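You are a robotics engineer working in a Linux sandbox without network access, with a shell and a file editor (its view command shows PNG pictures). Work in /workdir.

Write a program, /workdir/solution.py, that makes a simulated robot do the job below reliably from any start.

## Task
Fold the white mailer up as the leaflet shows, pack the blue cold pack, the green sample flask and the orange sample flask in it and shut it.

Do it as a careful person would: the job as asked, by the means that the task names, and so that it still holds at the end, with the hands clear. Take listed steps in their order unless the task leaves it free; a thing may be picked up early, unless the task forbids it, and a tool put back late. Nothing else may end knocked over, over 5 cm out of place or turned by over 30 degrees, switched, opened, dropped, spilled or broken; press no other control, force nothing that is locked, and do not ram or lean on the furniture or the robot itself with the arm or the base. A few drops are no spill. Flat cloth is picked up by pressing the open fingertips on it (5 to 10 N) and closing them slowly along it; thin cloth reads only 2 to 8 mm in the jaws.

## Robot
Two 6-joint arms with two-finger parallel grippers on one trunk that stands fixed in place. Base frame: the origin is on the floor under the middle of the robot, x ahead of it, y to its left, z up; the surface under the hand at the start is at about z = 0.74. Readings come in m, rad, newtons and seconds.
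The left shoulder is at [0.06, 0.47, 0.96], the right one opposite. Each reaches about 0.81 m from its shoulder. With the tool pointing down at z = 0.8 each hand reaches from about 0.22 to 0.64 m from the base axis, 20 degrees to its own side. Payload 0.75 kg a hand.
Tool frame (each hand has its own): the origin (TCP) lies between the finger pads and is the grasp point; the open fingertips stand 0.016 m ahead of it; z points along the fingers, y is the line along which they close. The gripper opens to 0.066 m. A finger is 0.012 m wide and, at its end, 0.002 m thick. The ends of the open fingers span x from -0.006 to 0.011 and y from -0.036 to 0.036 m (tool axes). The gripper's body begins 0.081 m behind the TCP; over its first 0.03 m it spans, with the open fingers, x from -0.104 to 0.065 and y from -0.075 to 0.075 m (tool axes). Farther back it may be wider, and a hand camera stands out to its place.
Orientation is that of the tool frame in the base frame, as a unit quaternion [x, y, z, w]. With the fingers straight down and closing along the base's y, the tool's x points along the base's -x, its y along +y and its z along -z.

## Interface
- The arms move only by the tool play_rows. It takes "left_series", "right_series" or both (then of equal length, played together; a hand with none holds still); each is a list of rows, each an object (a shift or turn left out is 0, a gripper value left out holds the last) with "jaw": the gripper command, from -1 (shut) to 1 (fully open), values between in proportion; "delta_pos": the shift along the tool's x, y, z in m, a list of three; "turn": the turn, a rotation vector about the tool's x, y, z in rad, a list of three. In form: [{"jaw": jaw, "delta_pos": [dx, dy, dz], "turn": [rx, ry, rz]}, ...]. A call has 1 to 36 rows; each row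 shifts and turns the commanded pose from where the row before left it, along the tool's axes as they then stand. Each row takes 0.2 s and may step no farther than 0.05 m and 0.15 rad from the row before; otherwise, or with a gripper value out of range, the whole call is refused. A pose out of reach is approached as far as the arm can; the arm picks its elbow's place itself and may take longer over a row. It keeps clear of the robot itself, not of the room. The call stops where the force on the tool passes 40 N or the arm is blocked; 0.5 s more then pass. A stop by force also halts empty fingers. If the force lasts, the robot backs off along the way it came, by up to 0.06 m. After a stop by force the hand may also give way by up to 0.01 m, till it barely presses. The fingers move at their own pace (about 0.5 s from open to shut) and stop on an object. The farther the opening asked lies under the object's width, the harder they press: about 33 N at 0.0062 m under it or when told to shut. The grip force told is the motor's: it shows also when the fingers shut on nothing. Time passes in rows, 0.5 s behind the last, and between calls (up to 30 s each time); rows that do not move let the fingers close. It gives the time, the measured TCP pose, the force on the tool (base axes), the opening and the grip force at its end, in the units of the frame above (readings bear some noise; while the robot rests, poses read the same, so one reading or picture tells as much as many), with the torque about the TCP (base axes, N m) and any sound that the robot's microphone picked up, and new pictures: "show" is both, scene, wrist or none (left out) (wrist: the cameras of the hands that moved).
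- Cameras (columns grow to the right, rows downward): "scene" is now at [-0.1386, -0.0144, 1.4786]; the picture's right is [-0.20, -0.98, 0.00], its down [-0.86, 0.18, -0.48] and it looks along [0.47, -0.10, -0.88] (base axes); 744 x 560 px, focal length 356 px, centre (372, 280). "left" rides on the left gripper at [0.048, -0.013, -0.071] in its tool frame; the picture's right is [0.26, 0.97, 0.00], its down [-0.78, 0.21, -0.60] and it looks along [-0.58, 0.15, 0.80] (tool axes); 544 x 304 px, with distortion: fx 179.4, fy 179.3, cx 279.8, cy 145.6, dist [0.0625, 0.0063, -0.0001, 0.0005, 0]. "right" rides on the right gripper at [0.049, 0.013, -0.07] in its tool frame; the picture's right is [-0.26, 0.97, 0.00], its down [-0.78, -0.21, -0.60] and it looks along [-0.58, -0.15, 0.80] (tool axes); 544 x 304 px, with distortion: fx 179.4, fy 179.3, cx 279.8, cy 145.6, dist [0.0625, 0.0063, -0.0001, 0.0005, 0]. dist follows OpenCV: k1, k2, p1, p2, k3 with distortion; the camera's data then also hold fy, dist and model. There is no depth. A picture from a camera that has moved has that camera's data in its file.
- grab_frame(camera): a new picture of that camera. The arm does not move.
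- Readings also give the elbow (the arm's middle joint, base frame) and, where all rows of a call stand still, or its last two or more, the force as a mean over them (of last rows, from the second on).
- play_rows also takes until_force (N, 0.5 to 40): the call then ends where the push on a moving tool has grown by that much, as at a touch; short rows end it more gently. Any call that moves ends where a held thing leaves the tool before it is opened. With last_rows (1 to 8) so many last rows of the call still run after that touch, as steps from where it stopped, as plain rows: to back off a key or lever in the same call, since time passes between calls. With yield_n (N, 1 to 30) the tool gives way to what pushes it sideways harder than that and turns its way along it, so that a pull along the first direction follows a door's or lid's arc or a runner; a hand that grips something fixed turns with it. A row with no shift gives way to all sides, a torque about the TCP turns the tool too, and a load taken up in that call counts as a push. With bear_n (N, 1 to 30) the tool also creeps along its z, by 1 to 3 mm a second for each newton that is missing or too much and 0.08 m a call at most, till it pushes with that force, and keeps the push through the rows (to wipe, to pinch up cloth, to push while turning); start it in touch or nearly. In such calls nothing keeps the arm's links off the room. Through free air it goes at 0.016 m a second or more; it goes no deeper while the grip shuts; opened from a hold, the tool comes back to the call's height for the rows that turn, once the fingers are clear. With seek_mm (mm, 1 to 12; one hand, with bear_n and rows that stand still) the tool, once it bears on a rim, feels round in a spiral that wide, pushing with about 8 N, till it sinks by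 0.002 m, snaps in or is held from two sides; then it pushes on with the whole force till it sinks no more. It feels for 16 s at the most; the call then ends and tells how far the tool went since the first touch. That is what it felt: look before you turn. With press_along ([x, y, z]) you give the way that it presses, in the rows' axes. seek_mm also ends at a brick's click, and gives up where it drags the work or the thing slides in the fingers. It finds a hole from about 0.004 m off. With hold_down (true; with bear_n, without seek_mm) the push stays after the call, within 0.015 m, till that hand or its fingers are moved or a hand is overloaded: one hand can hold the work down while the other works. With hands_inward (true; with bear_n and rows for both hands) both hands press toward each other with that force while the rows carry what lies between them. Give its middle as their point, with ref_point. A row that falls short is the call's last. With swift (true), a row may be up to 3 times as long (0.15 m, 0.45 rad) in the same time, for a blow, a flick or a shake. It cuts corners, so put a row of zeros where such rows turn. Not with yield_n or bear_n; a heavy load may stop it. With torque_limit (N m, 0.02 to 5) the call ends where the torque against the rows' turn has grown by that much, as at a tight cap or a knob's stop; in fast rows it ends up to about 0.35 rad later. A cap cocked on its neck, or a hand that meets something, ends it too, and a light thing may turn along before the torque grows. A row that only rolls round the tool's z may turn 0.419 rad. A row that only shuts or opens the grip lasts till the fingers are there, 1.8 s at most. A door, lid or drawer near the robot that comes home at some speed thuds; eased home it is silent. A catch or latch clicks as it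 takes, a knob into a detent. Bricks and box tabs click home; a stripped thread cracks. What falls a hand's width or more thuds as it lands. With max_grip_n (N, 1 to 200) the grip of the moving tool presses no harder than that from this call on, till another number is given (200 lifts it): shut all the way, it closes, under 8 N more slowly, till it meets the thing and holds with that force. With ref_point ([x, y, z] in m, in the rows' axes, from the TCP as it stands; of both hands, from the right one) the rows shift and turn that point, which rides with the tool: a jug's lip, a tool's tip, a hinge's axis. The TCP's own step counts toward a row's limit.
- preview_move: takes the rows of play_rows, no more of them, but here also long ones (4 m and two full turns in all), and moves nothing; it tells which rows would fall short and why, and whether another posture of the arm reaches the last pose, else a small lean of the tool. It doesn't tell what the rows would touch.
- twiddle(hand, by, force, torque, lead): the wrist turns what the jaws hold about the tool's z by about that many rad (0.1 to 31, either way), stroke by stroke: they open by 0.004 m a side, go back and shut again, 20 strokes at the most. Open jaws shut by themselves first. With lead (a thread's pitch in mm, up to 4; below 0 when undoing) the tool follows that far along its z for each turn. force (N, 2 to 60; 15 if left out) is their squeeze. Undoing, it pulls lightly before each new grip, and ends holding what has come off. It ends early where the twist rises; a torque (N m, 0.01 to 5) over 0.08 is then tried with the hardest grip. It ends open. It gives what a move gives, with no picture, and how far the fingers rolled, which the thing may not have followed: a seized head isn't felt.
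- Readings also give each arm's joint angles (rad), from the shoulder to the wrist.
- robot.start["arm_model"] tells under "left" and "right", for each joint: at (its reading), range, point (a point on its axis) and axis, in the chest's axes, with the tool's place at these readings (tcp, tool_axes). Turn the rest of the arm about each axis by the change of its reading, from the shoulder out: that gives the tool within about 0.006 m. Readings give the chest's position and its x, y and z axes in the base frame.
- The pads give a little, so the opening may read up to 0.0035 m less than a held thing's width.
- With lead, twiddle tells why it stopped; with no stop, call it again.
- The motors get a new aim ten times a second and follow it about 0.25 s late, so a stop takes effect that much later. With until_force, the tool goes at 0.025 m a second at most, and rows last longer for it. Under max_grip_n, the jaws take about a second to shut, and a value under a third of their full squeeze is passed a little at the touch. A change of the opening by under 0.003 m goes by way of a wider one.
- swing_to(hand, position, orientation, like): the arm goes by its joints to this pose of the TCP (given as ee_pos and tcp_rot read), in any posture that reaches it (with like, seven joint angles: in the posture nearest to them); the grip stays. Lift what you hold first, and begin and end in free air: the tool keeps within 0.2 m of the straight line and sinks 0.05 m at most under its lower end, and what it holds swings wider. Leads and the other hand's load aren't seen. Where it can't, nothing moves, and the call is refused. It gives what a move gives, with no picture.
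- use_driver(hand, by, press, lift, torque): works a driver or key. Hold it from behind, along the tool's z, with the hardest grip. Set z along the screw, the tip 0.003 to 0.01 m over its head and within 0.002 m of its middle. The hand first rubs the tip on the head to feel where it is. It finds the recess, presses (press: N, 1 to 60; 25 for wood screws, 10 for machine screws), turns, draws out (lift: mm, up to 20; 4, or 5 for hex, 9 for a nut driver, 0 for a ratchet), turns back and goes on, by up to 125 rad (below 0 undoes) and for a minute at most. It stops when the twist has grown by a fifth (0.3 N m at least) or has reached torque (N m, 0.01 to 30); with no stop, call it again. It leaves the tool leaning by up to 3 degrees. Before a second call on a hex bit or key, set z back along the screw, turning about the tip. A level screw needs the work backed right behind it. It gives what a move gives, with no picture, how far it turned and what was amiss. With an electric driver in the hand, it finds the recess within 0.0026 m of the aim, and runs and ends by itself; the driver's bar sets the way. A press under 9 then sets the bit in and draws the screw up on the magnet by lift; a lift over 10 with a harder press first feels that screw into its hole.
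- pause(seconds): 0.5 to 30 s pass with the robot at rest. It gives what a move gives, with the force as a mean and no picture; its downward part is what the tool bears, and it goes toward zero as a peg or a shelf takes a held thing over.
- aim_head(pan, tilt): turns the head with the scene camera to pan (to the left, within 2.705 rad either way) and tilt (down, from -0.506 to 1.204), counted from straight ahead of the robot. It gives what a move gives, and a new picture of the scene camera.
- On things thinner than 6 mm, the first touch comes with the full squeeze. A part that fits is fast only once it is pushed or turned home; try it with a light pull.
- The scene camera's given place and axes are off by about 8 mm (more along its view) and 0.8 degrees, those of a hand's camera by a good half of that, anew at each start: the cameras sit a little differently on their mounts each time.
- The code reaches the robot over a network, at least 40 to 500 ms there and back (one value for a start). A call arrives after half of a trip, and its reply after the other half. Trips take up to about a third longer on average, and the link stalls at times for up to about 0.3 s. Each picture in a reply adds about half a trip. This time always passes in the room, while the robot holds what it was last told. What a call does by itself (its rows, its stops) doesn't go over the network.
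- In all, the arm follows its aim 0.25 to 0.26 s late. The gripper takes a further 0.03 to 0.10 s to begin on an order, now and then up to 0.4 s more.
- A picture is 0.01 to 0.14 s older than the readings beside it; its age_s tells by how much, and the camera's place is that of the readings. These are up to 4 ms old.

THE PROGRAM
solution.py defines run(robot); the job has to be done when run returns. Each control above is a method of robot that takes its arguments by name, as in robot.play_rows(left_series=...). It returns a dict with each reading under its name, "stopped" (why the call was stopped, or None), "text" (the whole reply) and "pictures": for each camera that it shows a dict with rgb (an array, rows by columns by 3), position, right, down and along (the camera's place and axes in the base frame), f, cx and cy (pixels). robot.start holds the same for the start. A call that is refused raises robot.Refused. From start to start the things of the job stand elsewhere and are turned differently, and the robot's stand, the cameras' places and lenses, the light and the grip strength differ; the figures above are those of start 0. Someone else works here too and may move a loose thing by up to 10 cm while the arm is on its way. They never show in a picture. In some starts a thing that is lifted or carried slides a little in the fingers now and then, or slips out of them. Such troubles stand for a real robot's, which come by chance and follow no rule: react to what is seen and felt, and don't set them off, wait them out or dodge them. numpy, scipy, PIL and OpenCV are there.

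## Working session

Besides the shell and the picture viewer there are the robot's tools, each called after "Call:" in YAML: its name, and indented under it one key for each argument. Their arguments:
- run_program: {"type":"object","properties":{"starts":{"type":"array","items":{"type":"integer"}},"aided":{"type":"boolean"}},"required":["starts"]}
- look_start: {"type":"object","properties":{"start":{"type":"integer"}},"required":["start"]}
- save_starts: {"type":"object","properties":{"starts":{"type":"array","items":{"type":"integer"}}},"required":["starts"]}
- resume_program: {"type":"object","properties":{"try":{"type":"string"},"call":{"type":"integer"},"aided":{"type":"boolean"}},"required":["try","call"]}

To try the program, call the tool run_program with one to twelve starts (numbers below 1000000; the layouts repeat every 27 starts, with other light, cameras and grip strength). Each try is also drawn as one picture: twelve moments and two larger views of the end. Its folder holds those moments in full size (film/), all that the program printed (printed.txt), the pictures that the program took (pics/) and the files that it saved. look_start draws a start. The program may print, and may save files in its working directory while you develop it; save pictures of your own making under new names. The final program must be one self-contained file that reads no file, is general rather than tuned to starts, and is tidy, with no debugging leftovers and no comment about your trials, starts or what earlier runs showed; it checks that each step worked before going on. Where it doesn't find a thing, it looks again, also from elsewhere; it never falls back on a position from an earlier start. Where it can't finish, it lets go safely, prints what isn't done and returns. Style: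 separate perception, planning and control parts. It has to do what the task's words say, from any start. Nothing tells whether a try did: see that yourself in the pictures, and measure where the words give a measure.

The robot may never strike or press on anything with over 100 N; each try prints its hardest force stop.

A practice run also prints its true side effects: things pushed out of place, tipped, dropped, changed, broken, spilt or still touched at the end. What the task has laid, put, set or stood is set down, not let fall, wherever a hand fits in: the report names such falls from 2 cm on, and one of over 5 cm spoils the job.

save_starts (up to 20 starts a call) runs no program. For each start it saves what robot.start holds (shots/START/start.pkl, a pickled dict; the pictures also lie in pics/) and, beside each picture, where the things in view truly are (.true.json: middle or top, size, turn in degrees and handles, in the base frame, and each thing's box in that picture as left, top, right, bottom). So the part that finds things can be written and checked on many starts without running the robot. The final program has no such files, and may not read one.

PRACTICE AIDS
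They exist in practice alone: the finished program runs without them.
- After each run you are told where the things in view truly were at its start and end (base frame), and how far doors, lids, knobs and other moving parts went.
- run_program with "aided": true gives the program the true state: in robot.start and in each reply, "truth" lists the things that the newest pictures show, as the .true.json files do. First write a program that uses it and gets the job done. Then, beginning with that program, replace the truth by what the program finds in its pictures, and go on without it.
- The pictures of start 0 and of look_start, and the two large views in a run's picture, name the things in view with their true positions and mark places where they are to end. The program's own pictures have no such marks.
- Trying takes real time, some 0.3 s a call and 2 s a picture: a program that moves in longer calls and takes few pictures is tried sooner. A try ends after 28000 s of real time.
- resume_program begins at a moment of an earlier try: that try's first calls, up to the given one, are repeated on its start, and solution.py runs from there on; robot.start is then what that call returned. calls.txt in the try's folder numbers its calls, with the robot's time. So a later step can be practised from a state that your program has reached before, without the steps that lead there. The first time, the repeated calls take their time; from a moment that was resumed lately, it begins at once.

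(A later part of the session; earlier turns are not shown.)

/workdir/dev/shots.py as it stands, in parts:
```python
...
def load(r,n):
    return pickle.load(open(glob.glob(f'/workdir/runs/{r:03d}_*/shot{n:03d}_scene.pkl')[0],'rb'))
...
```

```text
truly, parts that move: white mailer left inner wall turns from 90 (shut) to 0 (open) degrees: 0 at the start, 0 to 110 on the way, 87.8 at the end; white mailer left wall top turns from 90 (shut) to 0 (open) degrees: 0 at the start, -1.3 to 98.3 on the way, 91.7 at the end; white mailer left outer wall turns from 90 (shut) to 0 (open) degrees: -0 at the start, -0.3 to 90.3 on the way, 89.6 at the end; white mailer left back ear turns from 90 (shut) to 0 (open) degrees: 0 at the start, -74.1 to 140.5 on the way, 89.5 at the end; white mailer left lid wing turns from 90 (shut) to 0 (open) degrees: 0 at the start, -9.8 to 172 on the way, 94.4 at the end; white mailer right inner wall turns from 90 (shut) to 0 (open) degrees: 0 at the start, -0.2 to 110.9 on the way, 89.1 at the end; white mailer right wall top turns from 90 (shut) to 0 (open) degrees: 0 at the start, -0.2 to 96.2 on the way, 90.3 at the end; white mailer right back ear turns from 90 (shut) to 0 (open) degrees: 0 at the start, -74.1 to 152.8 on the way, 89.5 at the end

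start 2003: the program ran to its end; ended at 808 s after 485 calls; force stops 0; side effects: none; picture: runs/118_start2003/film.png
truly, at the start (base frame, m): white mailer middle [0.253, -0.186, 0.741], turned -77.0 degrees; blue cold pack middle [0.399, 0.07, 0.748], turned -16.0 degrees; white mailer inside top [0.257, -0.185, 0.743], turned -77.0 degrees; green sample flask middle [0.589, 0.01, 0.749], turned -73.0 degrees; orange sample flask middle [0.438, -0.397, 0.749], turned -132.0 degrees; white mailer left back ear middle [0.321, -0.052, 0.741], turned to 0.0 degrees (shut 90.0, open 0.0); white mailer left wall top middle [0.216, -0.018, 0.741], turned to 0.0 degrees (shut 90.0, open 0.0); white mailer left outer wall middle [0.225, -0.058, 0.741], turned to -0.0 degrees (shut 90.0, open 0.0); white mailer left inner wall middle [0.207, 0.021, 0.741], turned to 0.0 degrees (shut 90.0, open 0.0); white mailer left lid wing middle [0.416, -0.037, 0.741], turned to 0.0 degrees (shut 90.0, open 0.0); white mailer back wall middle [0.348, -0.165, 0.741], turned to -0.0 degrees (shut 90.0, open 0.0); white mailer lid middle [0.44, -0.145, 0.741], turned to -0.0 degrees (shut 90.0, open 0.0); white mailer right inner wall middle [0.299, -0.393, 0.741], turned to 0.0 degrees (shut 90.0, open 0.0); white mailer right wall top middle [0.29, -0.354, 0.741], turned to 0.0 degrees (shut 90.0, open 0.0); white mailer tuck flap middle [0.529, -0.125, 0.741], turned to -0.0 degrees (shut 90.0, open 0.0); white mailer right outer wall middle [0.282, -0.314, 0.741], turned to -0.0 degrees (shut 90.0, open 0.0)
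truly, at the end (base frame, m): white mailer middle [0.345, -0.277, 0.741], turned -90.0 degrees; blue cold pack middle [0.346, -0.301, 0.751], turned -1.0 degrees; white mailer inside top [0.349, -0.277, 0.743], turned -90.0 degrees; green sample flask middle [0.589, 0.01, 0.749], turned -73.0 degrees; orange sample flask middle [0.471, -0.465, 0.749], turned -132.0 degrees; white mailer right lid wing middle [0.421, -0.387, 0.872], turned to -0.7 degrees (shut 90.0, open 0.0); white mailer right wall top middle [0.345, -0.367, 0.816], turned to 91.6 degrees (shut 90.0, open 0.0); white mailer tuck flap middle [0.437, -0.277, 0.962], turned to 0.4 degrees (shut 90.0, open 0.0); white mailer lid middle [0.42, -0.277, 0.873], turned to -6.2 degrees (shut 90.0, open 0.0); white mailer right outer wall middle [0.345, -0.37, 0.779], turned to 89.6 degrees (shut 90.0, open 0.0); white mailer right inner wall middle [0.345, -0.363, 0.779], turned to 87.8 degrees (shut 90.0, open 0.0); yellow cream spout middle [0.291, 0.262, 0.76], turned -55.0 degrees; white mailer back wall middle [0.407, -0.277, 0.779], turned to 85.4 degrees (shut 90.0, open 0.0); white mailer front wall middle [0.282, -0.277, 0.779], turned to 84.8 degrees (shut 90.0, open 0.0); milk tank middle [0.515, 0.245, 0.782], turned -90.0 degrees; white mailer left lid wing middle [0.42, -0.167, 0.872], turned to 0.2 degrees (shut 90.0, open 0.0)
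truly, parts that move: white mailer left back ear turns from 90 (shut) to 0 (open) degrees: 0 at the start, -70.2 to 138.7 on the way, 89.5 at the end; white mailer left wall top turns from 90 (shut) to 0 (open) degrees: 0 at the start, -1.5 to 94.2 on the way, 92.5 at the end; white mailer left outer wall turns from 90 (shut) to 0 (open) degrees: -0 at the start, -0.5 to 90.4 on the way, 89.6 at the end; white mailer left inner wall turns from 90 (shut) to 0 (open) degrees: 0 at the start, 0 to 109 on the way, 87 at the end; white mailer left lid wing turns from 90 (shut) to 0 (open) degrees: 0 at the start, -8.7 to 1.1 on the way, 0.2 at the end; white mailer back wall turns from 90 (shut) to 0 (open) degrees: -0 at the start, -1.2 to 160.3 on the way, 85.4 at the end; white mailer lid turns from 90 (shut) to 0 (open) degrees: -0 at the start, -22.8 to 12.4 on the way, -6.2 at the end; white mailer right inner wall turns from 90 (shut) to 0 (open) degrees: 0 at the start, -0.1 to 111.7 on the way, 87.8 at the end
FAILED pack the green sample flask the green sample flask would not be drawn aside

start 2004: the program ran to its end; ended at 682 s after 466 calls; force stops 0; side effects: none; picture: runs/118_start2004/film.png
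truly, at the start (base frame, m): white mailer middle [0.263, -0.204, 0.741], turned -91.0 degrees; blue cold pack middle [0.353, 0.103, 0.748], turned -2.0 degrees; white mailer inside top [0.267, -0.204, 0.743], turned -91.0 degrees; green sample flask middle [0.52, 0.022, 0.749], turned -88.0 degrees; orange sample flask middle [0.414, -0.417, 0.749], turned -76.0 degrees; white mailer right back ear middle [0.355, -0.322, 0.741], turned to 0.0 degrees (shut 90.0, open 0.0); white mailer left inner wall middle [0.268, 0.008, 0.741], turned to 0.0 degrees (shut 90.0, open 0.0); white mailer left wall top middle [0.267, -0.032, 0.741], turned to 0.0 degrees (shut 90.0, open 0.0); white mailer left back ear middle [0.36, -0.089, 0.741], turned to 0.0 degrees (shut 90.0, open 0.0); white mailer right outer wall middle [0.26, -0.335, 0.741], turned to -0.0 degrees (shut 90.0, open 0.0); white mailer right wall top middle [0.259, -0.375, 0.741], turned to 0.0 degrees (shut 90.0, open 0.0); white mailer right lid wing middle [0.451, -0.318, 0.741], turned to 0.0 degrees (shut 90.0, open 0.0); white mailer left outer wall middle [0.266, -0.073, 0.741], turned to -0.0 degrees (shut 90.0, open 0.0); white mailer right inner wall middle [0.258, -0.416, 0.741], turned to 0.0 degrees (shut 90.0, open 0.0); white mailer back wall middle [0.359, -0.206, 0.741], turned to -0.0 degrees (shut 90.0, open 0.0); white mailer left lid wing middle [0.456, -0.098, 0.741], turned to 0.0 degrees (shut 90.0, open 0.0)
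truly, at the end (base frame, m): white mailer middle [0.351, -0.085, 0.741], turned -92.0 degrees; green sample flask middle [0.358, -0.054, 0.752], turned -4.0 degrees; yellow cream spout middle [0.291, 0.262, 0.76], turned -55.0 degrees; white mailer left wall top middle [0.354, 0.005, 0.817], turned to 88.3 degrees (shut 90.0, open 0.0); white mailer left outer wall middle [0.354, 0.009, 0.779], turned to 89.6 degrees (shut 90.0, open 0.0); milk tank middle [0.515, 0.245, 0.782], turned -90.0 degrees; white mailer left inner wall middle [0.354, 0.002, 0.78], turned to 91.1 degrees (shut 90.0, open 0.0); white mailer left back ear middle [0.388, 0.004, 0.779], turned to 89.5 degrees (shut 90.0, open 0.0); white mailer right wall top middle [0.348, -0.175, 0.817], turned to 87.9 degrees (shut 90.0, open 0.0); orange float middle [0.325, 0.415, 0.75], turned -90.0 degrees; brass bowl nut middle [0.215, 0.4, 0.746], turned -180.0 degrees; white mailer right outer wall middle [0.348, -0.178, 0.779], turned to 89.6 degrees (shut 90.0, open 0.0); white mailer right inner wall middle [0.348, -0.171, 0.78], turned to 91.6 degrees (shut 90.0, open 0.0); white mailer right lid wing middle [0.356, -0.165, 0.786], turned to 93.1 degrees (shut 90.0, open 0.0); white mailer lid middle [0.357, -0.085, 0.814], turned to 95.3 degrees (shut 90.0, open 0.0); blue float chamber middle [0.47, 0.415, 0.758], turned -90.0 degrees
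truly, parts that move: white mailer right back ear turns from 90 (shut) to 0 (open) degrees: 0 at the start, -70.8 to 153.2 on the way, 89.5 at the end; white mailer left inner wall turns from 90 (shut) to 0 (open) degrees: 0 at the start, 0 to 110.1 on the way, 91.1 at the end; white mailer left wall top turns from 90 (shut) to 0 (open) degrees: 0 at the start, -0.8 to 91.3 on the way, 88.3 at the end; white mailer left back ear turns from 90 (shut) to 0 (open) degrees: 0 at the start, -70.8 to 135.5 on the way, 89.5 at the end; white mailer right outer wall turns from 90 (shut) to 0 (open) degrees: -0 at the start, -0.5 to 90.3 on the way, 89.6 at the end; white mailer right wall top turns from 90 (shut) to 0 (open) degrees: 0 at the start, -0.2 to 90.3 on the way, 87.9 at the end; white mailer right lid wing turns from 90 (shut) to 0 (open) degrees: 0 at the start, -7.8 to 172 on the way, 93.1 at the end; white mailer left outer wall turns from 90 (shut) to 0 (open) degrees: -0 at the start, -0.4 to 90.4 on the way, 89.6 at the end

start 2005: the program ran to its end; ended at 909 s after 484 calls; force stops 0; side effects: none; picture: runs/118_start2005/film.png
truly, at the start (base frame, m): white mailer middle [0.264, -0.211, 0.741], turned -109.0 degrees; blue cold pack middle [0.339, 0.108, 0.748], turned 8.0 degrees; white mailer inside top [0.268, -0.212, 0.743], turned -109.0 degrees; green sample flask middle [0.528, -0.074, 0.749], turned -98.0 degrees; orange sample flask middle [0.515, -0.454, 0.749], turned -75.0 degrees; white mailer left wall top middle [0.319, -0.048, 0.741], turned to 0.0 degrees (shut 90.0, open 0.0); white mailer left inner wall middle [0.332, -0.01, 0.741], turned to 0.0 degrees (shut 90.0, open 0.0); white mailer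 left outer wall middle [0.306, -0.087, 0.741], turned to -0.0 degrees (shut 90.0, open 0.0); white mailer left front ear middle [0.211, -0.07, 0.741], turned to -0.0 degrees (shut 90.0, open 0.0); white mailer left back ear middle [0.392, -0.131, 0.741], turned to 0.0 degrees (shut 90.0, open 0.0); white mailer front wall middle [0.173, -0.18, 0.741], turned to -0.0 degrees (shut 90.0, open 0.0); white mailer back wall middle [0.356, -0.242, 0.741], turned to -0.0 degrees (shut 90.0, open 0.0); white mailer left lid wing middle [0.481, -0.167, 0.741], turned to 0.0 degrees (shut 90.0, open 0.0); white mailer right back ear middle [0.318, -0.352, 0.741], turned to 0.0 degrees (shut 90.0, open 0.0); white mailer right outer wall middle [0.223, -0.335, 0.741], turned to -0.0 degrees (shut 90.0, open 0.0); white mailer right lid wing middle [0.411, -0.376, 0.741], turned to 0.0 degrees (shut 90.0, open 0.0)
truly, at the end (base frame, m): white mailer middle [0.357, -0.086, 0.741], turned -92.0 degrees; green sample flask middle [0.359, -0.055, 0.752], turned -3.0 degrees; yellow cream spout middle [0.291, 0.262, 0.76], turned -55.0 degrees; white mailer left wall top middle [0.361, 0.004, 0.816], turned to 90.9 degrees (shut 90.0, open 0.0); white mailer left outer wall middle [0.361, 0.007, 0.779], turned to 89.6 degrees (shut 90.0, open 0.0); white mailer left inner wall middle [0.361, 0.0, 0.779], turned to 88.6 degrees (shut 90.0, open 0.0); milk tank middle [0.515, 0.245, 0.782], turned -90.0 degrees; white mailer right wall top middle [0.353, -0.176, 0.817], turned to 88.6 degrees (shut 90.0, open 0.0); orange float middle [0.325, 0.415, 0.75], turned -90.0 degrees; white mailer lid middle [0.359, -0.086, 0.814], turned to 92.7 degrees (shut 90.0, open 0.0); brass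 bowl nut middle [0.215, 0.4, 0.746], turned -180.0 degrees; white mailer right outer wall middle [0.353, -0.18, 0.779], turned to 89.6 degrees (shut 90.0, open 0.0); white mailer right inner wall middle [0.354, -0.173, 0.78], turned to 90.9 degrees (shut 90.0, open 0.0); white mailer right lid wing middle [0.357, -0.165, 0.786], turned to 96.2 degrees (shut 90.0, open 0.0); white mailer front wall middle [0.295, -0.084, 0.779], turned to 84.3 degrees (shut 90.0, open 0.0); white mailer tuck flap middle [0.302, -0.084, 0.778], turned to 86.7 degrees (shut 90.0, open 0.0)
truly, parts that move: white mailer left wall top turns from 90 (shut) to 0 (open) degrees: 0 at the start, -1 to 98.1 on the way, 90.9 at the end; white mailer left inner wall turns from 90 (shut) to 0 (open) degrees: 0 at the start, 0 to 110.1 on the way, 88.6 at the end; white mailer left outer wall turns from 90 (shut) to 0 (open) degrees: -0 at the start, -1.7 to 90.4 on the way, 89.6 at the end; white mailer left front ear turns from 90 (shut) to 0 (open) degrees: -0 at the start, -0 to 158.5 on the way, 89.5 at the end; white mailer left back ear turns from 90 (shut) to 0 (open) degrees: 0 at the start, -67.6 to 141.6 on the way, 89.5 at the end; white mailer front wall turns from 90 (shut) to 0 (open) degrees: -0 at the start, -0 to 92.3 on the way, 84.3 at the end; white mailer back wall turns from 90 (shut) to 0 (open) degrees: -0 at the start, -0.5 to 159.9 on the way, 89.6 at the end; white mailer left lid wing turns from 90 (shut) to 0 (open) degrees: 0 at the start, -6.2 to 172 on the way, 95.5 at the end

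start 2006: the program ran to its end; ended at 681 s after 442 calls; force stops 0; side effects: none; picture: runs/118_start2006/film.png
truly, at the start (base frame, m): white mailer middle [0.316, -0.193, 0.741], turned -90.0 degrees; blue cold pack middle [0.401, 0.081, 0.748], turned -8.0 degrees; white mailer inside top [0.32, -0.193, 0.743], turned -90.0 degrees; green sample flask middle [0.533, 0.053, 0.749], turned -84.0 degrees; orange sample flask middle [0.6, -0.402, 0.749], turned -77.0 degrees; white mailer left inner wall middle [0.315, 0.019, 0.741], turned to 0.0 degrees (shut 90.0, open 0.0); white mailer left wall top middle [0.315, -0.021, 0.741], turned to 0.0 degrees (shut 90.0, open 0.0); white mailer left outer wall middle [0.316, -0.062, 0.741], turned to -0.0 degrees (shut 90.0, open 0.0); white mailer left back ear middle [0.411, -0.076, 0.741], turned to 0.0 degrees (shut 90.0, open 0.0); white mailer left front ear middle [0.221, -0.077, 0.741], turned to -0.0 degrees (shut 90.0, open 0.0); white mailer left lid wing middle [0.507, -0.081, 0.741], turned to 0.0 degrees (shut 90.0, open 0.0); yellow cream spout middle [0.291, 0.262, 0.76], turned -55.0 degrees; white mailer right back ear middle [0.412, -0.309, 0.741], turned to 0.0 degrees (shut 90.0, open 0.0); white mailer right outer wall middle [0.317, -0.324, 0.741], turned to -0.0 degrees (shut 90.0, open 0.0); milk tank middle [0.515, 0.245, 0.782], turned -90.0 degrees; white mailer right wall top middle [0.318, -0.365, 0.741], turned to 0.0 degrees (shut 90.0, open 0.0)
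truly, at the end (base frame, m): white mailer middle [0.353, -0.086, 0.741], turned -92.0 degrees; green sample flask middle [0.352, -0.055, 0.752], turned -1.0 degrees; yellow cream spout middle [0.291, 0.262, 0.76], turned -55.0 degrees; white mailer left wall top middle [0.355, 0.004, 0.816], turned to 92.7 degrees (shut 90.0, open 0.0); milk tank middle [0.515, 0.245, 0.782], turned -90.0 degrees; orange float middle [0.325, 0.415, 0.75], turned -90.0 degrees; white mailer right wall top middle [0.351, -0.176, 0.817], turned to 88.3 degrees (shut 90.0, open 0.0); brass bowl nut middle [0.215, 0.4, 0.746], turned -180.0 degrees; white mailer right outer wall middle [0.35, -0.18, 0.779], turned to 89.6 degrees (shut 90.0, open 0.0); white mailer lid middle [0.359, -0.086, 0.814], turned to 95.5 degrees (shut 90.0, open 0.0); white mailer right inner wall middle [0.351, -0.172, 0.78], turned to 91.2 degrees (shut 90.0, open 0.0); white mailer right lid wing middle [0.358, -0.167, 0.786], turned to 93.3 degrees (shut 90.0, open 0.0); blue float chamber middle [0.47, 0.415, 0.758], turned -90.0 degrees; white mailer tuck flap middle [0.299, -0.085, 0.778], turned to 83.7 degrees (shut 90.0, open 0.0); white mailer front wall middle [0.291, -0.084, 0.779], turned to 84.7 degrees (shut 90.0, open 0.0); white mailer back wall middle [0.414, -0.088, 0.779], turned to 86.8 degrees (shut 90.0, open 0.0)
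truly, parts that move: white mailer left inner wall turns from 90 (shut) to 0 (open) degrees: 0 at the start, 0 to 109.9 on the way, 86.7 at the end; white mailer left wall top turns from 90 (shut) to 0 (open) degrees: 0 at the start, -0.8 to 98.1 on the way, 92.7 at the end; white mailer left outer wall turns from 90 (shut) to 0 (open) degrees: -0 at the start, -0.3 to 90.4 on the way, 89.6 at the end; white mailer left back ear turns from 90 (shut) to 0 (open) degrees: 0 at the start, -69.5 to 135.1 on the way, 89.5 at the end; white mailer left front ear turns from 90 (shut) to 0 (open) degrees: -0 at the start, -0 to 155.4 on the way, 89.5 at the end; white mailer left lid wing turns from 90 (shut) to 0 (open) degrees: 0 at the start, -7.2 to 172 on the way, 93.5 at the end; white mailer right back ear turns from 90 (shut) to 0 (open) degrees: 0 at the start, -69.5 to 151 on the way, 89.5 at the end; white mailer right outer wall turns from 90 (shut) to 0 (open) degrees: -0 at the start, -0.2 to 90.3 on the way, 89.6 at the end

start 2007: the program ran to its end; ended at 726 s after 455 calls; force stops 0; side effects: none; picture: runs/118_start2007/film.png
truly, at the start (base frame, m): white mailer middle [0.305, -0.212, 0.741], turned -81.0 degrees; blue cold pack middle [0.386, 0.087, 0.748], turned -21.0 degrees; white mailer inside top [0.309, -0.211, 0.743], turned -81.0 degrees; green sample flask middle [0.511, 0.047, 0.749], turned -105.0 degrees; orange sample flask middle [0.444, -0.449, 0.749], turned -114.0 degrees; white mailer right outer wall middle [0.325, -0.341, 0.741], turned to -0.0 degrees (shut 90.0, open 0.0); white mailer right back ear middle [0.417, -0.312, 0.741], turned to 0.0 degrees (shut 90.0, open 0.0); white mailer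 right wall top middle [0.331, -0.381, 0.741], turned to 0.0 degrees (shut 90.0, open 0.0); white mailer right inner wall middle [0.337, -0.421, 0.741], turned to 0.0 degrees (shut 90.0, open 0.0); white mailer back wall middle [0.401, -0.197, 0.741], turned to -0.0 degrees (shut 90.0, open 0.0); white mailer right front ear middle [0.229, -0.341, 0.741], turned to -0.0 degrees (shut 90.0, open 0.0); white mailer right lid wing middle [0.511, -0.291, 0.741], turned to 0.0 degrees (shut 90.0, open 0.0); white mailer front wall middle [0.21, -0.226, 0.741], turned to -0.0 degrees (shut 90.0, open 0.0); white mailer lid middle [0.494, -0.182, 0.741], turned to -0.0 degrees (shut 90.0, open 0.0); white mailer left inner wall middle [0.273, -0.002, 0.741], turned to 0.0 degrees (shut 90.0, open 0.0); white mailer left wall top middle [0.279, -0.042, 0.741], turned to 0.0 degrees (shut 90.0, open 0.0)
truly, at the end (base frame, m): white mailer middle [0.357, -0.082, 0.741], turned -89.0 degrees; green sample flask middle [0.359, -0.05, 0.752], turned 1.0 degrees; yellow cream spout middle [0.291, 0.262, 0.76], turned -55.0 degrees; white mailer left wall top middle [0.356, 0.008, 0.816], turned to 91.3 degrees (shut 90.0, open 0.0); white mailer left outer wall middle [0.356, 0.012, 0.779], turned to 89.6 degrees (shut 90.0, open 0.0); white mailer left inner wall middle [0.356, 0.004, 0.779], turned to 88.1 degrees (shut 90.0, open 0.0); milk tank middle [0.515, 0.245, 0.782], turned -90.0 degrees; orange float middle [0.325, 0.415, 0.75], turned -90.0 degrees; white mailer right wall top middle [0.358, -0.172, 0.817], turned to 89.2 degrees (shut 90.0, open 0.0); brass bowl nut middle [0.215, 0.4, 0.746], turned 180.0 degrees; white mailer lid middle [0.357, -0.082, 0.814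], turned to 91.4 degrees (shut 90.0, open 0.0); white mailer right outer wall middle [0.358, -0.176, 0.779], turned to 89.6 degrees (shut 90.0, open 0.0); white mailer right inner wall middle [0.358, -0.168, 0.78], turned to 90.3 degrees (shut 90.0, open 0.0); white mailer right lid wing middle [0.36, -0.162, 0.786], turned to 94.0 degrees (shut 90.0, open 0.0); blue float chamber middle [0.47, 0.415, 0.758], turned -90.0 degrees; white mailer tuck flap middle [0.301, -0.083, 0.778], turned to 88.1 degrees (shut 90.0, open 0.0)
truly, parts that move: white mailer right outer wall turns from 90 (shut) to 0 (open) degrees: -0 at the start, -0.1 to 90.3 on the way, 89.6 at the end; white mailer right back ear turns from 90 (shut) to 0 (open) degrees: 0 at the start, -70.8 to 154.1 on the way, 89.5 at the end; white mailer right wall top turns from 90 (shut) to 0 (open) degrees: 0 at the start, -0.2 to 95.6 on the way, 89.2 at the end; white mailer right inner wall turns from 90 (shut) to 0 (open) degrees: 0 at the start, -0.2 to 110.4 on the way, 90.3 at the end; white mailer back wall turns from 90 (shut) to 0 (open) degrees: -0 at the start, -1.1 to 160.7 on the way, 90.9 at the end; white mailer right front ear turns from 90 (shut) to 0 (open) degrees: -0 at the start, -0 to 158.2 on the way, 89.6 at the end; white mailer right lid wing turns from 90 (shut) to 0 (open) degrees: 0 at the start, -7 to 172 on the way, 94 at the end; white mailer front wall turns from 90 (shut) to 0 (open) degrees: -0 at the start, -0 to 92.3 on the way, 84.4 at the end

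start 2008: the program ran to its end; ended at 701 s after 451 calls; force stops 0; side effects: none; picture: runs/118_start2008/film.png
truly, at the start (base frame, m): white mailer middle [0.267, -0.203, 0.741], turned -111.0 degrees; blue cold pack middle [0.404, 0.1, 0.748], turned -4.0 degrees; white mailer inside top [0.271, -0.205, 0.743], turned -111.0 degrees; green sample flask middle [0.524, -0.016, 0.749], turned -99.0 degrees; orange sample flask middle [0.52, -0.485, 0.749], turned -129.0 degrees; white mailer left inner wall middle [0.343, -0.005, 0.741], turned to 0.0 degrees (shut 90.0, open 0.0); white mailer left wall top middle [0.328, -0.043, 0.741], turned to 0.0 degrees (shut 90.0, open 0.0); white mailer left outer wall middle [0.314, -0.081, 0.741], turned to -0.0 degrees (shut 90.0, open 0.0); white mailer left front ear middle [0.22, -0.06, 0.741], turned to -0.0 degrees (shut 90.0, open 0.0); white mailer left back ear middle [0.397, -0.129, 0.741], turned to 0.0 degrees (shut 90.0, open 0.0); white mailer front wall middle [0.177, -0.169, 0.741], turned to -0.0 degrees (shut 90.0, open 0.0); white mailer right back ear middle [0.314, -0.346, 0.741], turned to 0.0 degrees (shut 90.0, open 0.0); white mailer right lid wing middle [0.406, -0.374, 0.741], turned to 0.0 degrees (shut 90.0, open 0.0); white mailer back wall middle [0.357, -0.238, 0.741], turned to -0.0 degrees (shut 90.0, open 0.0); yellow cream spout middle [0.291, 0.262, 0.76], turned -55.0 degrees; white mailer left lid wing middle [0.485, -0.169, 0.741], turned to 0.0 degrees (shut 90.0, open 0.0)
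truly, at the end (base frame, m): blue cold pack middle [0.351, -0.118, 0.751], turned -3.0 degrees; green sample flask middle [0.353, -0.052, 0.752], turned -1.0 degrees; yellow cream spout middle [0.291, 0.262, 0.76], turned -55.0 degrees; white mailer left wall top middle [0.357, 0.007, 0.816], turned to 92.5 degrees (shut 90.0, open 0.0); white mailer left outer wall middle [0.357, 0.011, 0.779], turned to 89.6 degrees (shut 90.0, open 0.0); milk tank middle [0.515, 0.245, 0.782], turned -90.0 degrees; white mailer left inner wall middle [0.357, 0.003, 0.779], turned to 86.9 degrees (shut 90.0, open 0.0); orange float middle [0.325, 0.415, 0.75], turned -90.0 degrees; white mailer right wall top middle [0.353, -0.173, 0.816], turned to 90.6 degrees (shut 90.0, open 0.0); brass bowl nut middle [0.215, 0.4, 0.746], turned -180.0 degrees; white mailer lid middle [0.359, -0.083, 0.814], turned to 94.1 degrees (shut 90.0, open 0.0); white mailer right outer wall middle [0.353, -0.176, 0.779], turned to 89.6 degrees (shut 90.0, open 0.0); white mailer right inner wall middle [0.353, -0.169, 0.779], turned to 88.9 degrees (shut 90.0, open 0.0); white mailer right lid wing middle [0.359, -0.163, 0.786], turned to 94.1 degrees (shut 90.0, open 0.0); blue float chamber middle [0.47, 0.415, 0.758], turned -90.0 degrees; white mailer tuck flap middle [0.3, -0.082, 0.778], turned to 85.1 degrees (shut 90.0, open 0.0)
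truly, parts that move: white mailer left inner wall turns from 90 (shut) to 0 (open) degrees: 0 at the start, 0 to 110.5 on the way, 86.9 at the end; white mailer left wall top turns from 90 (shut) to 0 (open) degrees: 0 at the start, -0.8 to 98.1 on the way, 92.5 at the end; white mailer left outer wall turns from 90 (shut) to 0 (open) degrees: -0 at the start, -0.6 to 90.3 on the way, 89.6 at the end; white mailer left front ear turns from 90 (shut) to 0 (open) degrees: -0 at the start, -0 to 157.5 on the way, 89.5 at the end; white mailer left back ear turns from 90 (shut) to 0 (open) degrees: 0 at the start, -72.5 to 137.5 on the way, 89.5 at the end; white mailer front wall turns from 90 (shut) to 0 (open) degrees: -0 at the start, -0 to 91.3 on the way, 84.6 at the end; white mailer right back ear turns from 90 (shut) to 0 (open) degrees: 0 at the start, -72.5 to 155.3 on the way, 89.5 at the end; white mailer right lid wing turns from 90 (shut) to 0 (open) degrees: 0 at the start, -9.8 to 172 on the way, 94.1 at the end

start 2009: the program ran to its end; ended at 698 s after 460 calls; force stops 0; side effects: none; picture: runs/118_start2009/film.png
truly, at the start (base frame, m): white mailer middle [0.284, -0.203, 0.741], turned -80.0 degrees; blue cold pack middle [0.348, 0.092, 0.748], turned -22.0 degrees; white mailer inside top [0.288, -0.203, 0.743], turned -80.0 degrees; green sample flask middle [0.458, 0.056, 0.749], turned -54.0 degrees; orange sample flask middle [0.501, -0.425, 0.749], turned -112.0 degrees; white mailer right back ear middle [0.397, -0.302, 0.741], turned to 0.0 degrees (shut 90.0, open 0.0); white mailer right outer wall middle [0.306, -0.333, 0.741], turned to -0.0 degrees (shut 90.0, open 0.0); white mailer right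 wall top middle [0.313, -0.373, 0.741], turned to 0.0 degrees (shut 90.0, open 0.0); white mailer right inner wall middle [0.32, -0.413, 0.741], turned to 0.0 degrees (shut 90.0, open 0.0); white mailer back wall middle [0.379, -0.187, 0.741], turned to -0.0 degrees (shut 90.0, open 0.0); white mailer left back ear middle [0.358, -0.073, 0.741], turned to 0.0 degrees (shut 90.0, open 0.0); white mailer left inner wall middle [0.248, 0.006, 0.741], turned to 0.0 degrees (shut 90.0, open 0.0); white mailer left wall top middle [0.255, -0.034, 0.741], turned to 0.0 degrees (shut 90.0, open 0.0); white mailer right front ear middle [0.21, -0.334, 0.741], turned to -0.0 degrees (shut 90.0, open 0.0); white mailer right lid wing middle [0.491, -0.28, 0.741], turned to 0.0 degrees (shut 90.0, open 0.0); white mailer left lid wing middle [0.454, -0.063, 0.741], turned to 0.0 degrees (shut 90.0, open 0.0)
truly, at the end (base frame, m): white mailer middle [0.359, -0.089, 0.741], turned -92.0 degrees; white mailer inside top [0.363, -0.089, 0.743], turned -92.0 degrees; green sample flask middle [0.36, -0.057, 0.752], turned -1.0 degrees; yellow cream spout middle [0.291, 0.262, 0.76], turned -55.0 degrees; white mailer left wall top middle [0.362, 0.001, 0.816], turned to 91.9 degrees (shut 90.0, open 0.0); white mailer left outer wall middle [0.362, 0.005, 0.779], turned to 89.6 degrees (shut 90.0, open 0.0); milk tank middle [0.515, 0.245, 0.782], turned -90.0 degrees; white mailer left inner wall middle [0.362, -0.002, 0.779], turned to 87.5 degrees (shut 90.0, open 0.0); white mailer right wall top middle [0.357, -0.179, 0.816], turned to 90.7 degrees (shut 90.0, open 0.0); orange float middle [0.325, 0.415, 0.75], turned -90.0 degrees; white mailer right outer wall middle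 [0.357, -0.182, 0.779], turned to 89.6 degrees (shut 90.0, open 0.0); white mailer lid middle [0.365, -0.089, 0.814], turned to 95.0 degrees (shut 90.0, open 0.0); white mailer right inner wall middle [0.357, -0.175, 0.779], turned to 88.8 degrees (shut 90.0, open 0.0); white mailer right lid wing middle [0.364, -0.169, 0.786], turned to 93.7 degrees (shut 90.0, open 0.0); blue float chamber middle [0.47, 0.415, 0.758], turned -90.0 degrees; white mailer tuck flap middle [0.305, -0.087, 0.778], turned to 84.2 degrees (shut 90.0, open 0.0)
truly, parts that move: white mailer right back ear turns from 90 (shut) to 0 (open) degrees: 0 at the start, -70.5 to 150.9 on the way, 89.5 at the end; white mailer right outer wall turns from 90 (shut) to 0 (open) degrees: -0 at the start, -0.1 to 90.3 on the way, 89.6 at the end; white mailer right wall top turns from 90 (shut) to 0 (open) degrees: 0 at the start, -0.2 to 94.2 on the way, 90.7 at the end; white mailer right inner wall turns from 90 (shut) to 0 (open) degrees: 0 at the start, -0.2 to 110.8 on the way, 88.8 at the end; white mailer back wall turns from 90 (shut) to 0 (open) degrees: -0 at the start, -0.5 to 160.7 on the way, 87.3 at the end; white mailer left back ear turns from 90 (shut) to 0 (open) degrees: 0 at the start, -70.5 to 138.5 on the way, 89.5 at the end; white mailer left inner wall turns from 90 (shut) to 0 (open) degrees: 0 at the start, 0 to 109.4 on the way, 87.5 at the end; white mailer left wall top turns from 90 (shut) to 0 (open) degrees: 0 at the start, -0.6 to 98.2 on the way, 91.9 at the end

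start 2010: the program ran to its end; ended at 671 s after 450 calls; force stops 0; side effects: none; picture: runs/118_start2010/film.png
truly, at the start (base frame, m): white mailer middle [0.283, -0.229, 0.741], turned -101.0 degrees; blue cold pack middle [0.413, 0.09, 0.748], turned 28.0 degrees; white mailer inside top [0.287, -0.229, 0.743], turned -101.0 degrees; green sample flask middle [0.537, 0.027, 0.749], turned -93.0 degrees; orange sample flask middle [0.542, -0.462, 0.749], turned -80.0 degrees; white mailer left wall top middle [0.315, -0.06, 0.741], turned to 0.0 degrees (shut 90.0, open 0.0); white mailer left inner wall middle [0.322, -0.02, 0.741], turned to 0.0 degrees (shut 90.0, open 0.0); white mailer left outer wall middle [0.307, -0.1, 0.741], turned to -0.0 degrees (shut 90.0, open 0.0); white mailer left front ear middle [0.211, -0.096, 0.741], turned to -0.0 degrees (shut 90.0, open 0.0); white mailer left back ear middle [0.398, -0.132, 0.741], turned to 0.0 degrees (shut 90.0, open 0.0); white mailer right back ear middle [0.355, -0.361, 0.741], turned to 0.0 degrees (shut 90.0, open 0.0); white mailer right wall top middle [0.251, -0.397, 0.741], turned to 0.0 degrees (shut 90.0, open 0.0); white mailer right outer wall middle [0.258, -0.357, 0.741], turned to -0.0 degrees (shut 90.0, open 0.0); white mailer right inner wall middle [0.243, -0.437, 0.741], turned to 0.0 degrees (shut 90.0, open 0.0); white mailer front wall middle [0.188, -0.211, 0.741], turned to -0.0 degrees (shut 90.0, open 0.0); white mailer right lid wing middle [0.45, -0.372, 0.741], turned to 0.0 degrees (shut 90.0, open 0.0)
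truly, at the end (base frame, m): white mailer middle [0.355, -0.085, 0.741], turned -92.0 degrees; green sample flask middle [0.36, -0.054, 0.752], turned -3.0 degrees; yellow cream spout middle [0.291, 0.262, 0.76], turned -55.0 degrees; white mailer left wall top middle [0.357, 0.005, 0.816], turned to 91.7 degrees (shut 90.0, open 0.0); white mailer left outer wall middle [0.357, 0.008, 0.779], turned to 89.6 degrees (shut 90.0, open 0.0); white mailer left inner wall middle [0.357, 0.001, 0.779], turned to 87.8 degrees (shut 90.0, open 0.0); milk tank middle [0.515, 0.245, 0.782], turned -90.0 degrees; white mailer right wall top middle [0.352, -0.175, 0.817], turned to 89.6 degrees (shut 90.0, open 0.0); orange float middle [0.325, 0.415, 0.75], turned -90.0 degrees; brass bowl nut middle [0.215, 0.4, 0.746], turned -180.0 degrees; white mailer right outer wall middle [0.352, -0.179, 0.779], turned to 89.6 degrees (shut 90.0, open 0.0); white mailer lid middle [0.357, -0.085, 0.814], turned to 92.9 degrees (shut 90.0, open 0.0); white mailer right inner wall middle [0.352, -0.172, 0.78], turned to 89.8 degrees (shut 90.0, open 0.0); white mailer right lid wing middle [0.356, -0.166, 0.786], turned to 93.4 degrees (shut 90.0, open 0.0); blue float chamber middle [0.47, 0.415, 0.758], turned -90.0 degrees; white mailer tuck flap middle [0.299, -0.084, 0.778], turned to 86.5 degrees (shut 90.0, open 0.0)
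truly, parts that move: white mailer left wall top turns from 90 (shut) to 0 (open) degrees: 0 at the start, -0.3 to 98.2 on the way, 91.7 at the end; white mailer left inner wall turns from 90 (shut) to 0 (open) degrees: 0 at the start, 0 to 110.4 on the way, 87.8 at the end; white mailer left outer wall turns from 90 (shut) to 0 (open) degrees: -0 at the start, -1.5 to 90.3 on the way, 89.6 at the end; white mailer left front ear turns from 90 (shut) to 0 (open) degrees: -0 at the start, -0 to 159.9 on the way, 89.5 at the end; white mailer left back ear turns from 90 (shut) to 0 (open) degrees: 0 at the start, -72.8 to 141.6 on the way, 89.5 at the end; white mailer right back ear turns from 90 (shut) to 0 (open) degrees: 0 at the start, -72.8 to 157.1 on the way, 89.5 at the end; white mailer right wall top turns from 90 (shut) to 0 (open) degrees: 0 at the start, -0.2 to 96.5 on the way, 89.6 at the end; white mailer right outer wall turns from 90 (shut) to 0 (open) degrees: -0 at the start, -0 to 90.3 on the way, 89.6 at the end

start 2011: the program ran to its end; ended at 672 s after 447 calls; force stops 0; side effects: none; picture: runs/118_start2011/film.png
truly, at the start (base frame, m): white mailer middle [0.295, -0.243, 0.741], turned -92.0 degrees; blue cold pack middle [0.355, 0.093, 0.748], turned 11.0 degrees; white mailer inside top [0.299, -0.243, 0.743], turned -92.0 degrees; green sample flask middle [0.508, -0.024, 0.749], turned -65.0 degrees; orange sample flask middle [0.545, -0.453, 0.749], turned -124.0 degrees; white mailer left inner wall middle [0.303, -0.031, 0.741], turned to 0.0 degrees (shut 90.0, open 0.0); white mailer left wall top middle [0.301, -0.071, 0.741], turned to 0.0 degrees (shut 90.0, open 0.0); white mailer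 left outer wall middle [0.3, -0.112, 0.741], turned to -0.0 degrees (shut 90.0, open 0.0); white mailer left back ear middle [0.394, -0.13, 0.741], turned to 0.0 degrees (shut 90.0, open 0.0); white mailer left front ear middle [0.204, -0.123, 0.741], turned to -0.0 degrees (shut 90.0, open 0.0); white mailer left lid wing middle [0.49, -0.139, 0.741], turned to 0.0 degrees (shut 90.0, open 0.0); white mailer right outer wall middle [0.291, -0.374, 0.741], turned to -0.0 degrees (shut 90.0, open 0.0); white mailer right wall top middle [0.289, -0.414, 0.741], turned to 0.0 degrees (shut 90.0, open 0.0); white mailer right front ear middle [0.196, -0.356, 0.741], turned to -0.0 degrees (shut 90.0, open 0.0); white mailer right inner wall middle [0.288, -0.455, 0.741], turned to 0.0 degrees (shut 90.0, open 0.0); white mailer right back ear middle [0.386, -0.362, 0.741], turned to 0.0 degrees (shut 90.0, open 0.0)
truly, at the end (base frame, m): white mailer middle [0.346, -0.084, 0.741], turned -91.0 degrees; blue cold pack middle [0.346, -0.119, 0.751], turned -3.0 degrees; green sample flask middle [0.345, -0.053, 0.752], turned -1.0 degrees; yellow cream spout middle [0.291, 0.262, 0.76], turned -55.0 degrees; white mailer left wall top middle [0.347, 0.007, 0.817], turned to 88.4 degrees (shut 90.0, open 0.0); white mailer left outer wall middle [0.347, 0.01, 0.779], turned to 89.6 degrees (shut 90.0, open 0.0); white mailer left inner wall middle [0.347, 0.003, 0.78], turned to 91.1 degrees (shut 90.0, open 0.0); milk tank middle [0.515, 0.245, 0.782], turned -90.0 degrees; orange float middle [0.325, 0.415, 0.75], turned -90.0 degrees; white mailer right wall top middle [0.345, -0.174, 0.817], turned to 86.8 degrees (shut 90.0, open 0.0); brass bowl nut middle [0.215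, 0.4, 0.746], turned -180.0 degrees; white mailer lid middle [0.352, -0.084, 0.814], turned to 95.7 degrees (shut 90.0, open 0.0); white mailer right outer wall middle [0.345, -0.177, 0.779], turned to 89.6 degrees (shut 90.0, open 0.0); white mailer right inner wall middle [0.345, -0.17, 0.78], turned to 92.6 degrees (shut 90.0, open 0.0); white mailer right lid wing middle [0.353, -0.164, 0.786], turned to 93.5 degrees (shut 90.0, open 0.0); blue float chamber middle [0.47, 0.415, 0.758], turned -90.0 degrees
truly, parts that move: white mailer left inner wall turns from 90 (shut) to 0 (open) degrees: 0 at the start, -0.1 to 110.3 on the way, 91.1 at the end; white mailer left wall top turns from 90 (shut) to 0 (open) degrees: 0 at the start, -0.3 to 90.7 on the way, 88.4 at the end; white mailer left outer wall turns from 90 (shut) to 0 (open) degrees: -0 at the start, -0.6 to 90.4 on the way, 89.6 at the end; white mailer left back ear turns from 90 (shut) to 0 (open) degrees: 0 at the start, -66.5 to 136.9 on the way, 89.5 at the end; white mailer left front ear turns from 90 (shut) to 0 (open) degrees: -0 at the start, -0 to 158.7 on the way, 89.5 at the end; white mailer left lid wing turns from 90 (shut) to 0 (open) degrees: 0 at the start, -10.8 to 172 on the way, 93.6 at the end; white mailer right outer wall turns from 90 (shut) to 0 (open) degrees: -0 at the start, -0.2 to 90.3 on the way, 89.6 at the end; white mailer right wall top turns from 90 (shut) to 0 (open) degrees: 0 at the start, -0.2 to 91.4 on the way, 86.8 at the end
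```

```bash
cd /workdir; for r in runs/118_*; do echo "== $(basename $r): $(grep -c '^T' $r/log.txt)"; grep '^T' $r/log.txt | cut -c1-150 | head -3; done; echo; awk '/step 8/,0' runs/118_start2003/log.txt | cut -c1-150 | head -24; echo; grep -E "^I|^S|drag" runs/118_start2000/log.txt | cut -c1-130
```

```text
== 118_start2000: 1
T #312 TROUBLE pack>set_in>travel: a move was stopped in row 12 (right hand): the held thing left the tool; the commanded pose is now the measured one
== 118_start2001: 1
T #360 TROUBLE pack>set_in: a move was stopped in row 1 (right hand): the held thing left the tool; the commanded pose is now the measured one
== 118_start2002: 0
== 118_start2003: 1
T FAILED pack the green sample flask the green sample flask would not be drawn aside
== 118_start2004: 1
T #394 TROUBLE fold_wings>crease_wing: the left wing has slipped off the finger
== 118_start2005: 1
T #330 TROUBLE pack>set_in>travel: a move was stopped in row 11 (right hand): the held thing left the tool; the commanded pose is now the measured one
== 118_start2006: 0
== 118_start2007: 0
== 118_start2008: 0
== 118_start2009: 0
== 118_start2010: 0
== 118_start2011: 0

S ck#335 t562 real 486 step 8: pack the green sample flask
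L #336 t562 pack>bring_box (342 -279 -0.5) err (1 1 0.5) mis 0.006 |
I #337 green ['scene'] (587 3 285.0) true (590 2 -74.0) 0
  route rest>travel right legs 3 lack 0 ends [27, 40] 0.1s
 #338 rest>travel R27 [20 -173 206] e[0 -3 -4] F[-8 0 -2] w66.2 
 #339 confirm>travel L9 [219 304 71] e[-1 0 -7] F[-8 6 2] w65.4 
I #340 green ['left'] - true (590 2 -74.0) 0
 #341 rest>travel L10 [-30 479 222] e[-4 0 2] F[7 -6 1] w65.4 
I #342 green ['scene'] (587 3 285.0) true (590 2 -74.0) 0
 #343 confirm>travel L10 [221 305 71] e[1 1 -7] F[-9 6 3] w65.4 
I #344 green ['left'] - true (590 2 -74.0) 0
 #345 rest>travel L10 [-25 481 224] e[1 2 4] F[6 -5 0] w65.4 
I #346 green ['scene'] (589 4 287.5) true (590 2 -74.0) 0
 #347 confirm>travel L9 [221 308 73] e[-1 3 -5] F[-10 9 4] w65.4 
I #348 green ['left'] - true (590 2 -74.0) 0
 #349 rest>travel L10 [-26 479 219] e[0 0 -1] F[6 -6 1] w65.4 
I #350 green ['scene'] (589 4 287.5) true (590 2 -74.0) 0
 #351 confirm>travel L9 [222 308 77] e[-1 3 -1] F[-11 8 2] w65.4 
I #352 green ['left'] - true (590 2 -74.0) 0
 #353 rest>travel L10 [-27 474 220] e[-1 -5 0] F[6 -6 1] w65.4 
I #354 green ['scene'] (588 4 281.4) true (590 2 -74.0) 0
 #355 confirm>travel L9 [225 309 73] e[3 4 -5] F[-10 8 3] w65.4 
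I #356 green ['left'] - true (590 2 -74.0) 0
 #357 rest>travel L10 [-26 479 216] e[0 0 -4] F[6 -5 0] w65.4 

S ck#0 t0 real 0 step 0: find the flat mailer
S blank (282 -216 2.9) true (281 -218 3.0)
S ck#28 t50 real 38 step 1: make room for the folding
I #29 blue ['scene'] (359 87 -20.0) true (356 87 -21.1) 0
I #31 blue ['left'] (356 88 159.4) true (356 87 -21.1) 0
 #32 make_room>drag L2 [87 301 26] e[-2 1 0] F[-7 10 2] w28.1 
 #33 make_room>drag L3 [89 303 12] e[0 3 -6] F[-6 5 3] w28.1 
 #34 make_room>drag L1 [90 305 9] e[1 5 -9] F[-4 5 4] w28.1 
 #35 make_room>drag L1 [90 306 7] e[1 6 -11] F[0 -1 3] w28.1 
 #36 make_room>drag L1 [88 309 1] e[-1 9 -17] F[-1 1 3] w28.1 
 #37 make_room>drag L9 [151 329 73] e[1 5 -5] F[0 0 -5] w28.1 
I #39 blue ['scene'] - true (455 160 -23.1) 0
I #40 blue ['scene'] - true (455 160 -23.1) 0
I #42 blue ['left'] (454 160 -22.9) true (455 160 -23.1) 0
I #43 green ['scene'] (492 19 252.5) true (486 20 -100.1) 0
I #44 orange ['scene'] (427 -480 240.0) true (426 -477 -119.1) 0
S ck#45 t65 real 53 step 2: take hold of the blank
S ck#74 t101 real 89 step 3: fold up the back wall
S ck#115 t165 real 154 step 4: fold up the front wall
S ck#132 t191 real 180 step 5: fold the left wall over its ears
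S ck#210 t304 real 280 step 6: fold the right wall over its ears
S ck#283 t410 real 379 step 7: pack the blue cold pack
I #292 blue ['scene'] - true (455 160 -23.1) 0
I #294 blue ['scene'] - true (455 160 -23.1) 0
I #296 blue ['left'] (454 161 -22.5) true (455 160 -23.1) 0
I #298 blue ['left'] (454 160 157.3) true (455 160 -23.1) 0
 #299 pick_up>drag L3 [107 438 23] e[-3 -1 -3] F[-10 6 3] w28.1 
 #300 pick_up>drag L1 [111 439 25] e[1 0 -1] F[-7 5 0] w28.1 
 #301 pick_up>drag L3 [110 439 15] e[0 0 -3] F[2 -1 4] w28.1 
 #302 pick_up>drag L1 [110 439 15] e[0 0 -3] F[-5 4 7] w28.2 
 #303 pick_up>drag L17 [41 261 71] e[3 3 -7] F[0 0 -5] w27.9 
I #305 blue ['scene'] (388 -15 -23.1) true (387 -14 -23.1) 0
I #307 blue ['right'] (388 -14 -22.5) true (387 -14 -23.1) 0
I #324 blue ['scene'] (358 -12 -27.5) true (357 -10 -26.1) 0
I #326 blue ['right'] (358 -10 -26.0) true (357 -10 -26.1) 0
S ck#342 t510 real 452 step 8: pack the green sample flask
I #344 green ['scene'] (487 20 259.4) true (486 20 -100.1) 0
I #347 green ['left'] (486 19 260.0) true (486 20 -100.1) 0
 #348 pick_up>drag L2 [148 299 22] e[0 2 -4] F[-14 13 3] w28.0 
 #349 pick_up>drag L1 [145 294 26] e[-3 -3 0] F[-11 11 1] w28.0 
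 #350 pick_up>drag L3 [148 294 20] e[0 -3 2] F[2 -4 8] w27.7 
 #351 pick_up>drag L12 [41 258 73] e[-1 1 -5] F[0 1 -6] w27.8 
I #353 green ['scene'] (387 -18 260.0) true (381 -16 -100.1) 0
I #355 green ['right'] (383 -13 260.6) true (381 -16 -100.1) 0
S ck#372 t562 real 488 step 9: pack the orange sample flask
I #381 orange ['scene'] (427 -480 240.0) true (426 -477 -119.1) 0
I #383 orange ['right'] (427 -477 240.2) true (426 -477 -119.1) 0
S ck#397 t606 real 525 step 10: fold the lid's wings
S ck#431 t656 real 575 step 11: tuck the flap in and shut the lid
S END ck#462 t709 real 621 (349 -85 -2.6) LFe=90 LBe=90 Lo=90 Lt=91 Li=88 Ro=90 Rt=89 Lw=94
```

```bash
cd /workdir && python3 - <<'E'
import pickle,glob
last=None
for f in sorted(glob.glob('runs/118_start2000/shot*.pkl')):
    d=pickle.load(open(f,'rb'))
    for t in d['truth'] or []:
        if t['name']=='milk tank':
            c=[round(x,3) for x in t['centre']]+[t['yaw']]
            if c!=last: print(d['n'],d['cam'],c,'prev seen',prev if last else None)
            last=c; prev=d['n']
names={}
for f in sorted(glob.glob('runs/118_start2001/shot*.pkl')):
    for t in pickle.load(open(f,'rb'))['truth'] or []:
        if 'mailer' not in t['name']: names.setdefault(t['name'],t)
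for n,t in names.items(): print(n,[round(x,3) for x in t['centre']],t.get('size'),t.get('yaw'))
E
```

```text
3 scene [0.515, 0.245, 0.782, -90.0] prev seen None
298 left [0.515, 0.245, 0.783, -90.0] prev seen 296
307 right [0.548, 0.323, 0.782, -57.0] prev seen 298
blue cold pack [0.414, 0.066, 0.748] [0.09, 0.055, 0.017] -27.0
green sample flask [0.525, 0.015, 0.749] [0.082, 0.045, 0.018] -95.0
orange sample flask [0.567, -0.419, 0.749] [0.082, 0.045, 0.018] -91.0
yellow cream spout [0.291, 0.262, 0.76] [0.173, 0.116, 0.04] -55.0
milk tank [0.515, 0.245, 0.782] [0.17, 0.17, 0.085] -90.0
orange float [0.325, 0.415, 0.75] [0.052, 0.052, 0.02] -90.0
brass bowl nut [0.215, 0.4, 0.746] [0.03, 0.03, 0.013] -180.0
```

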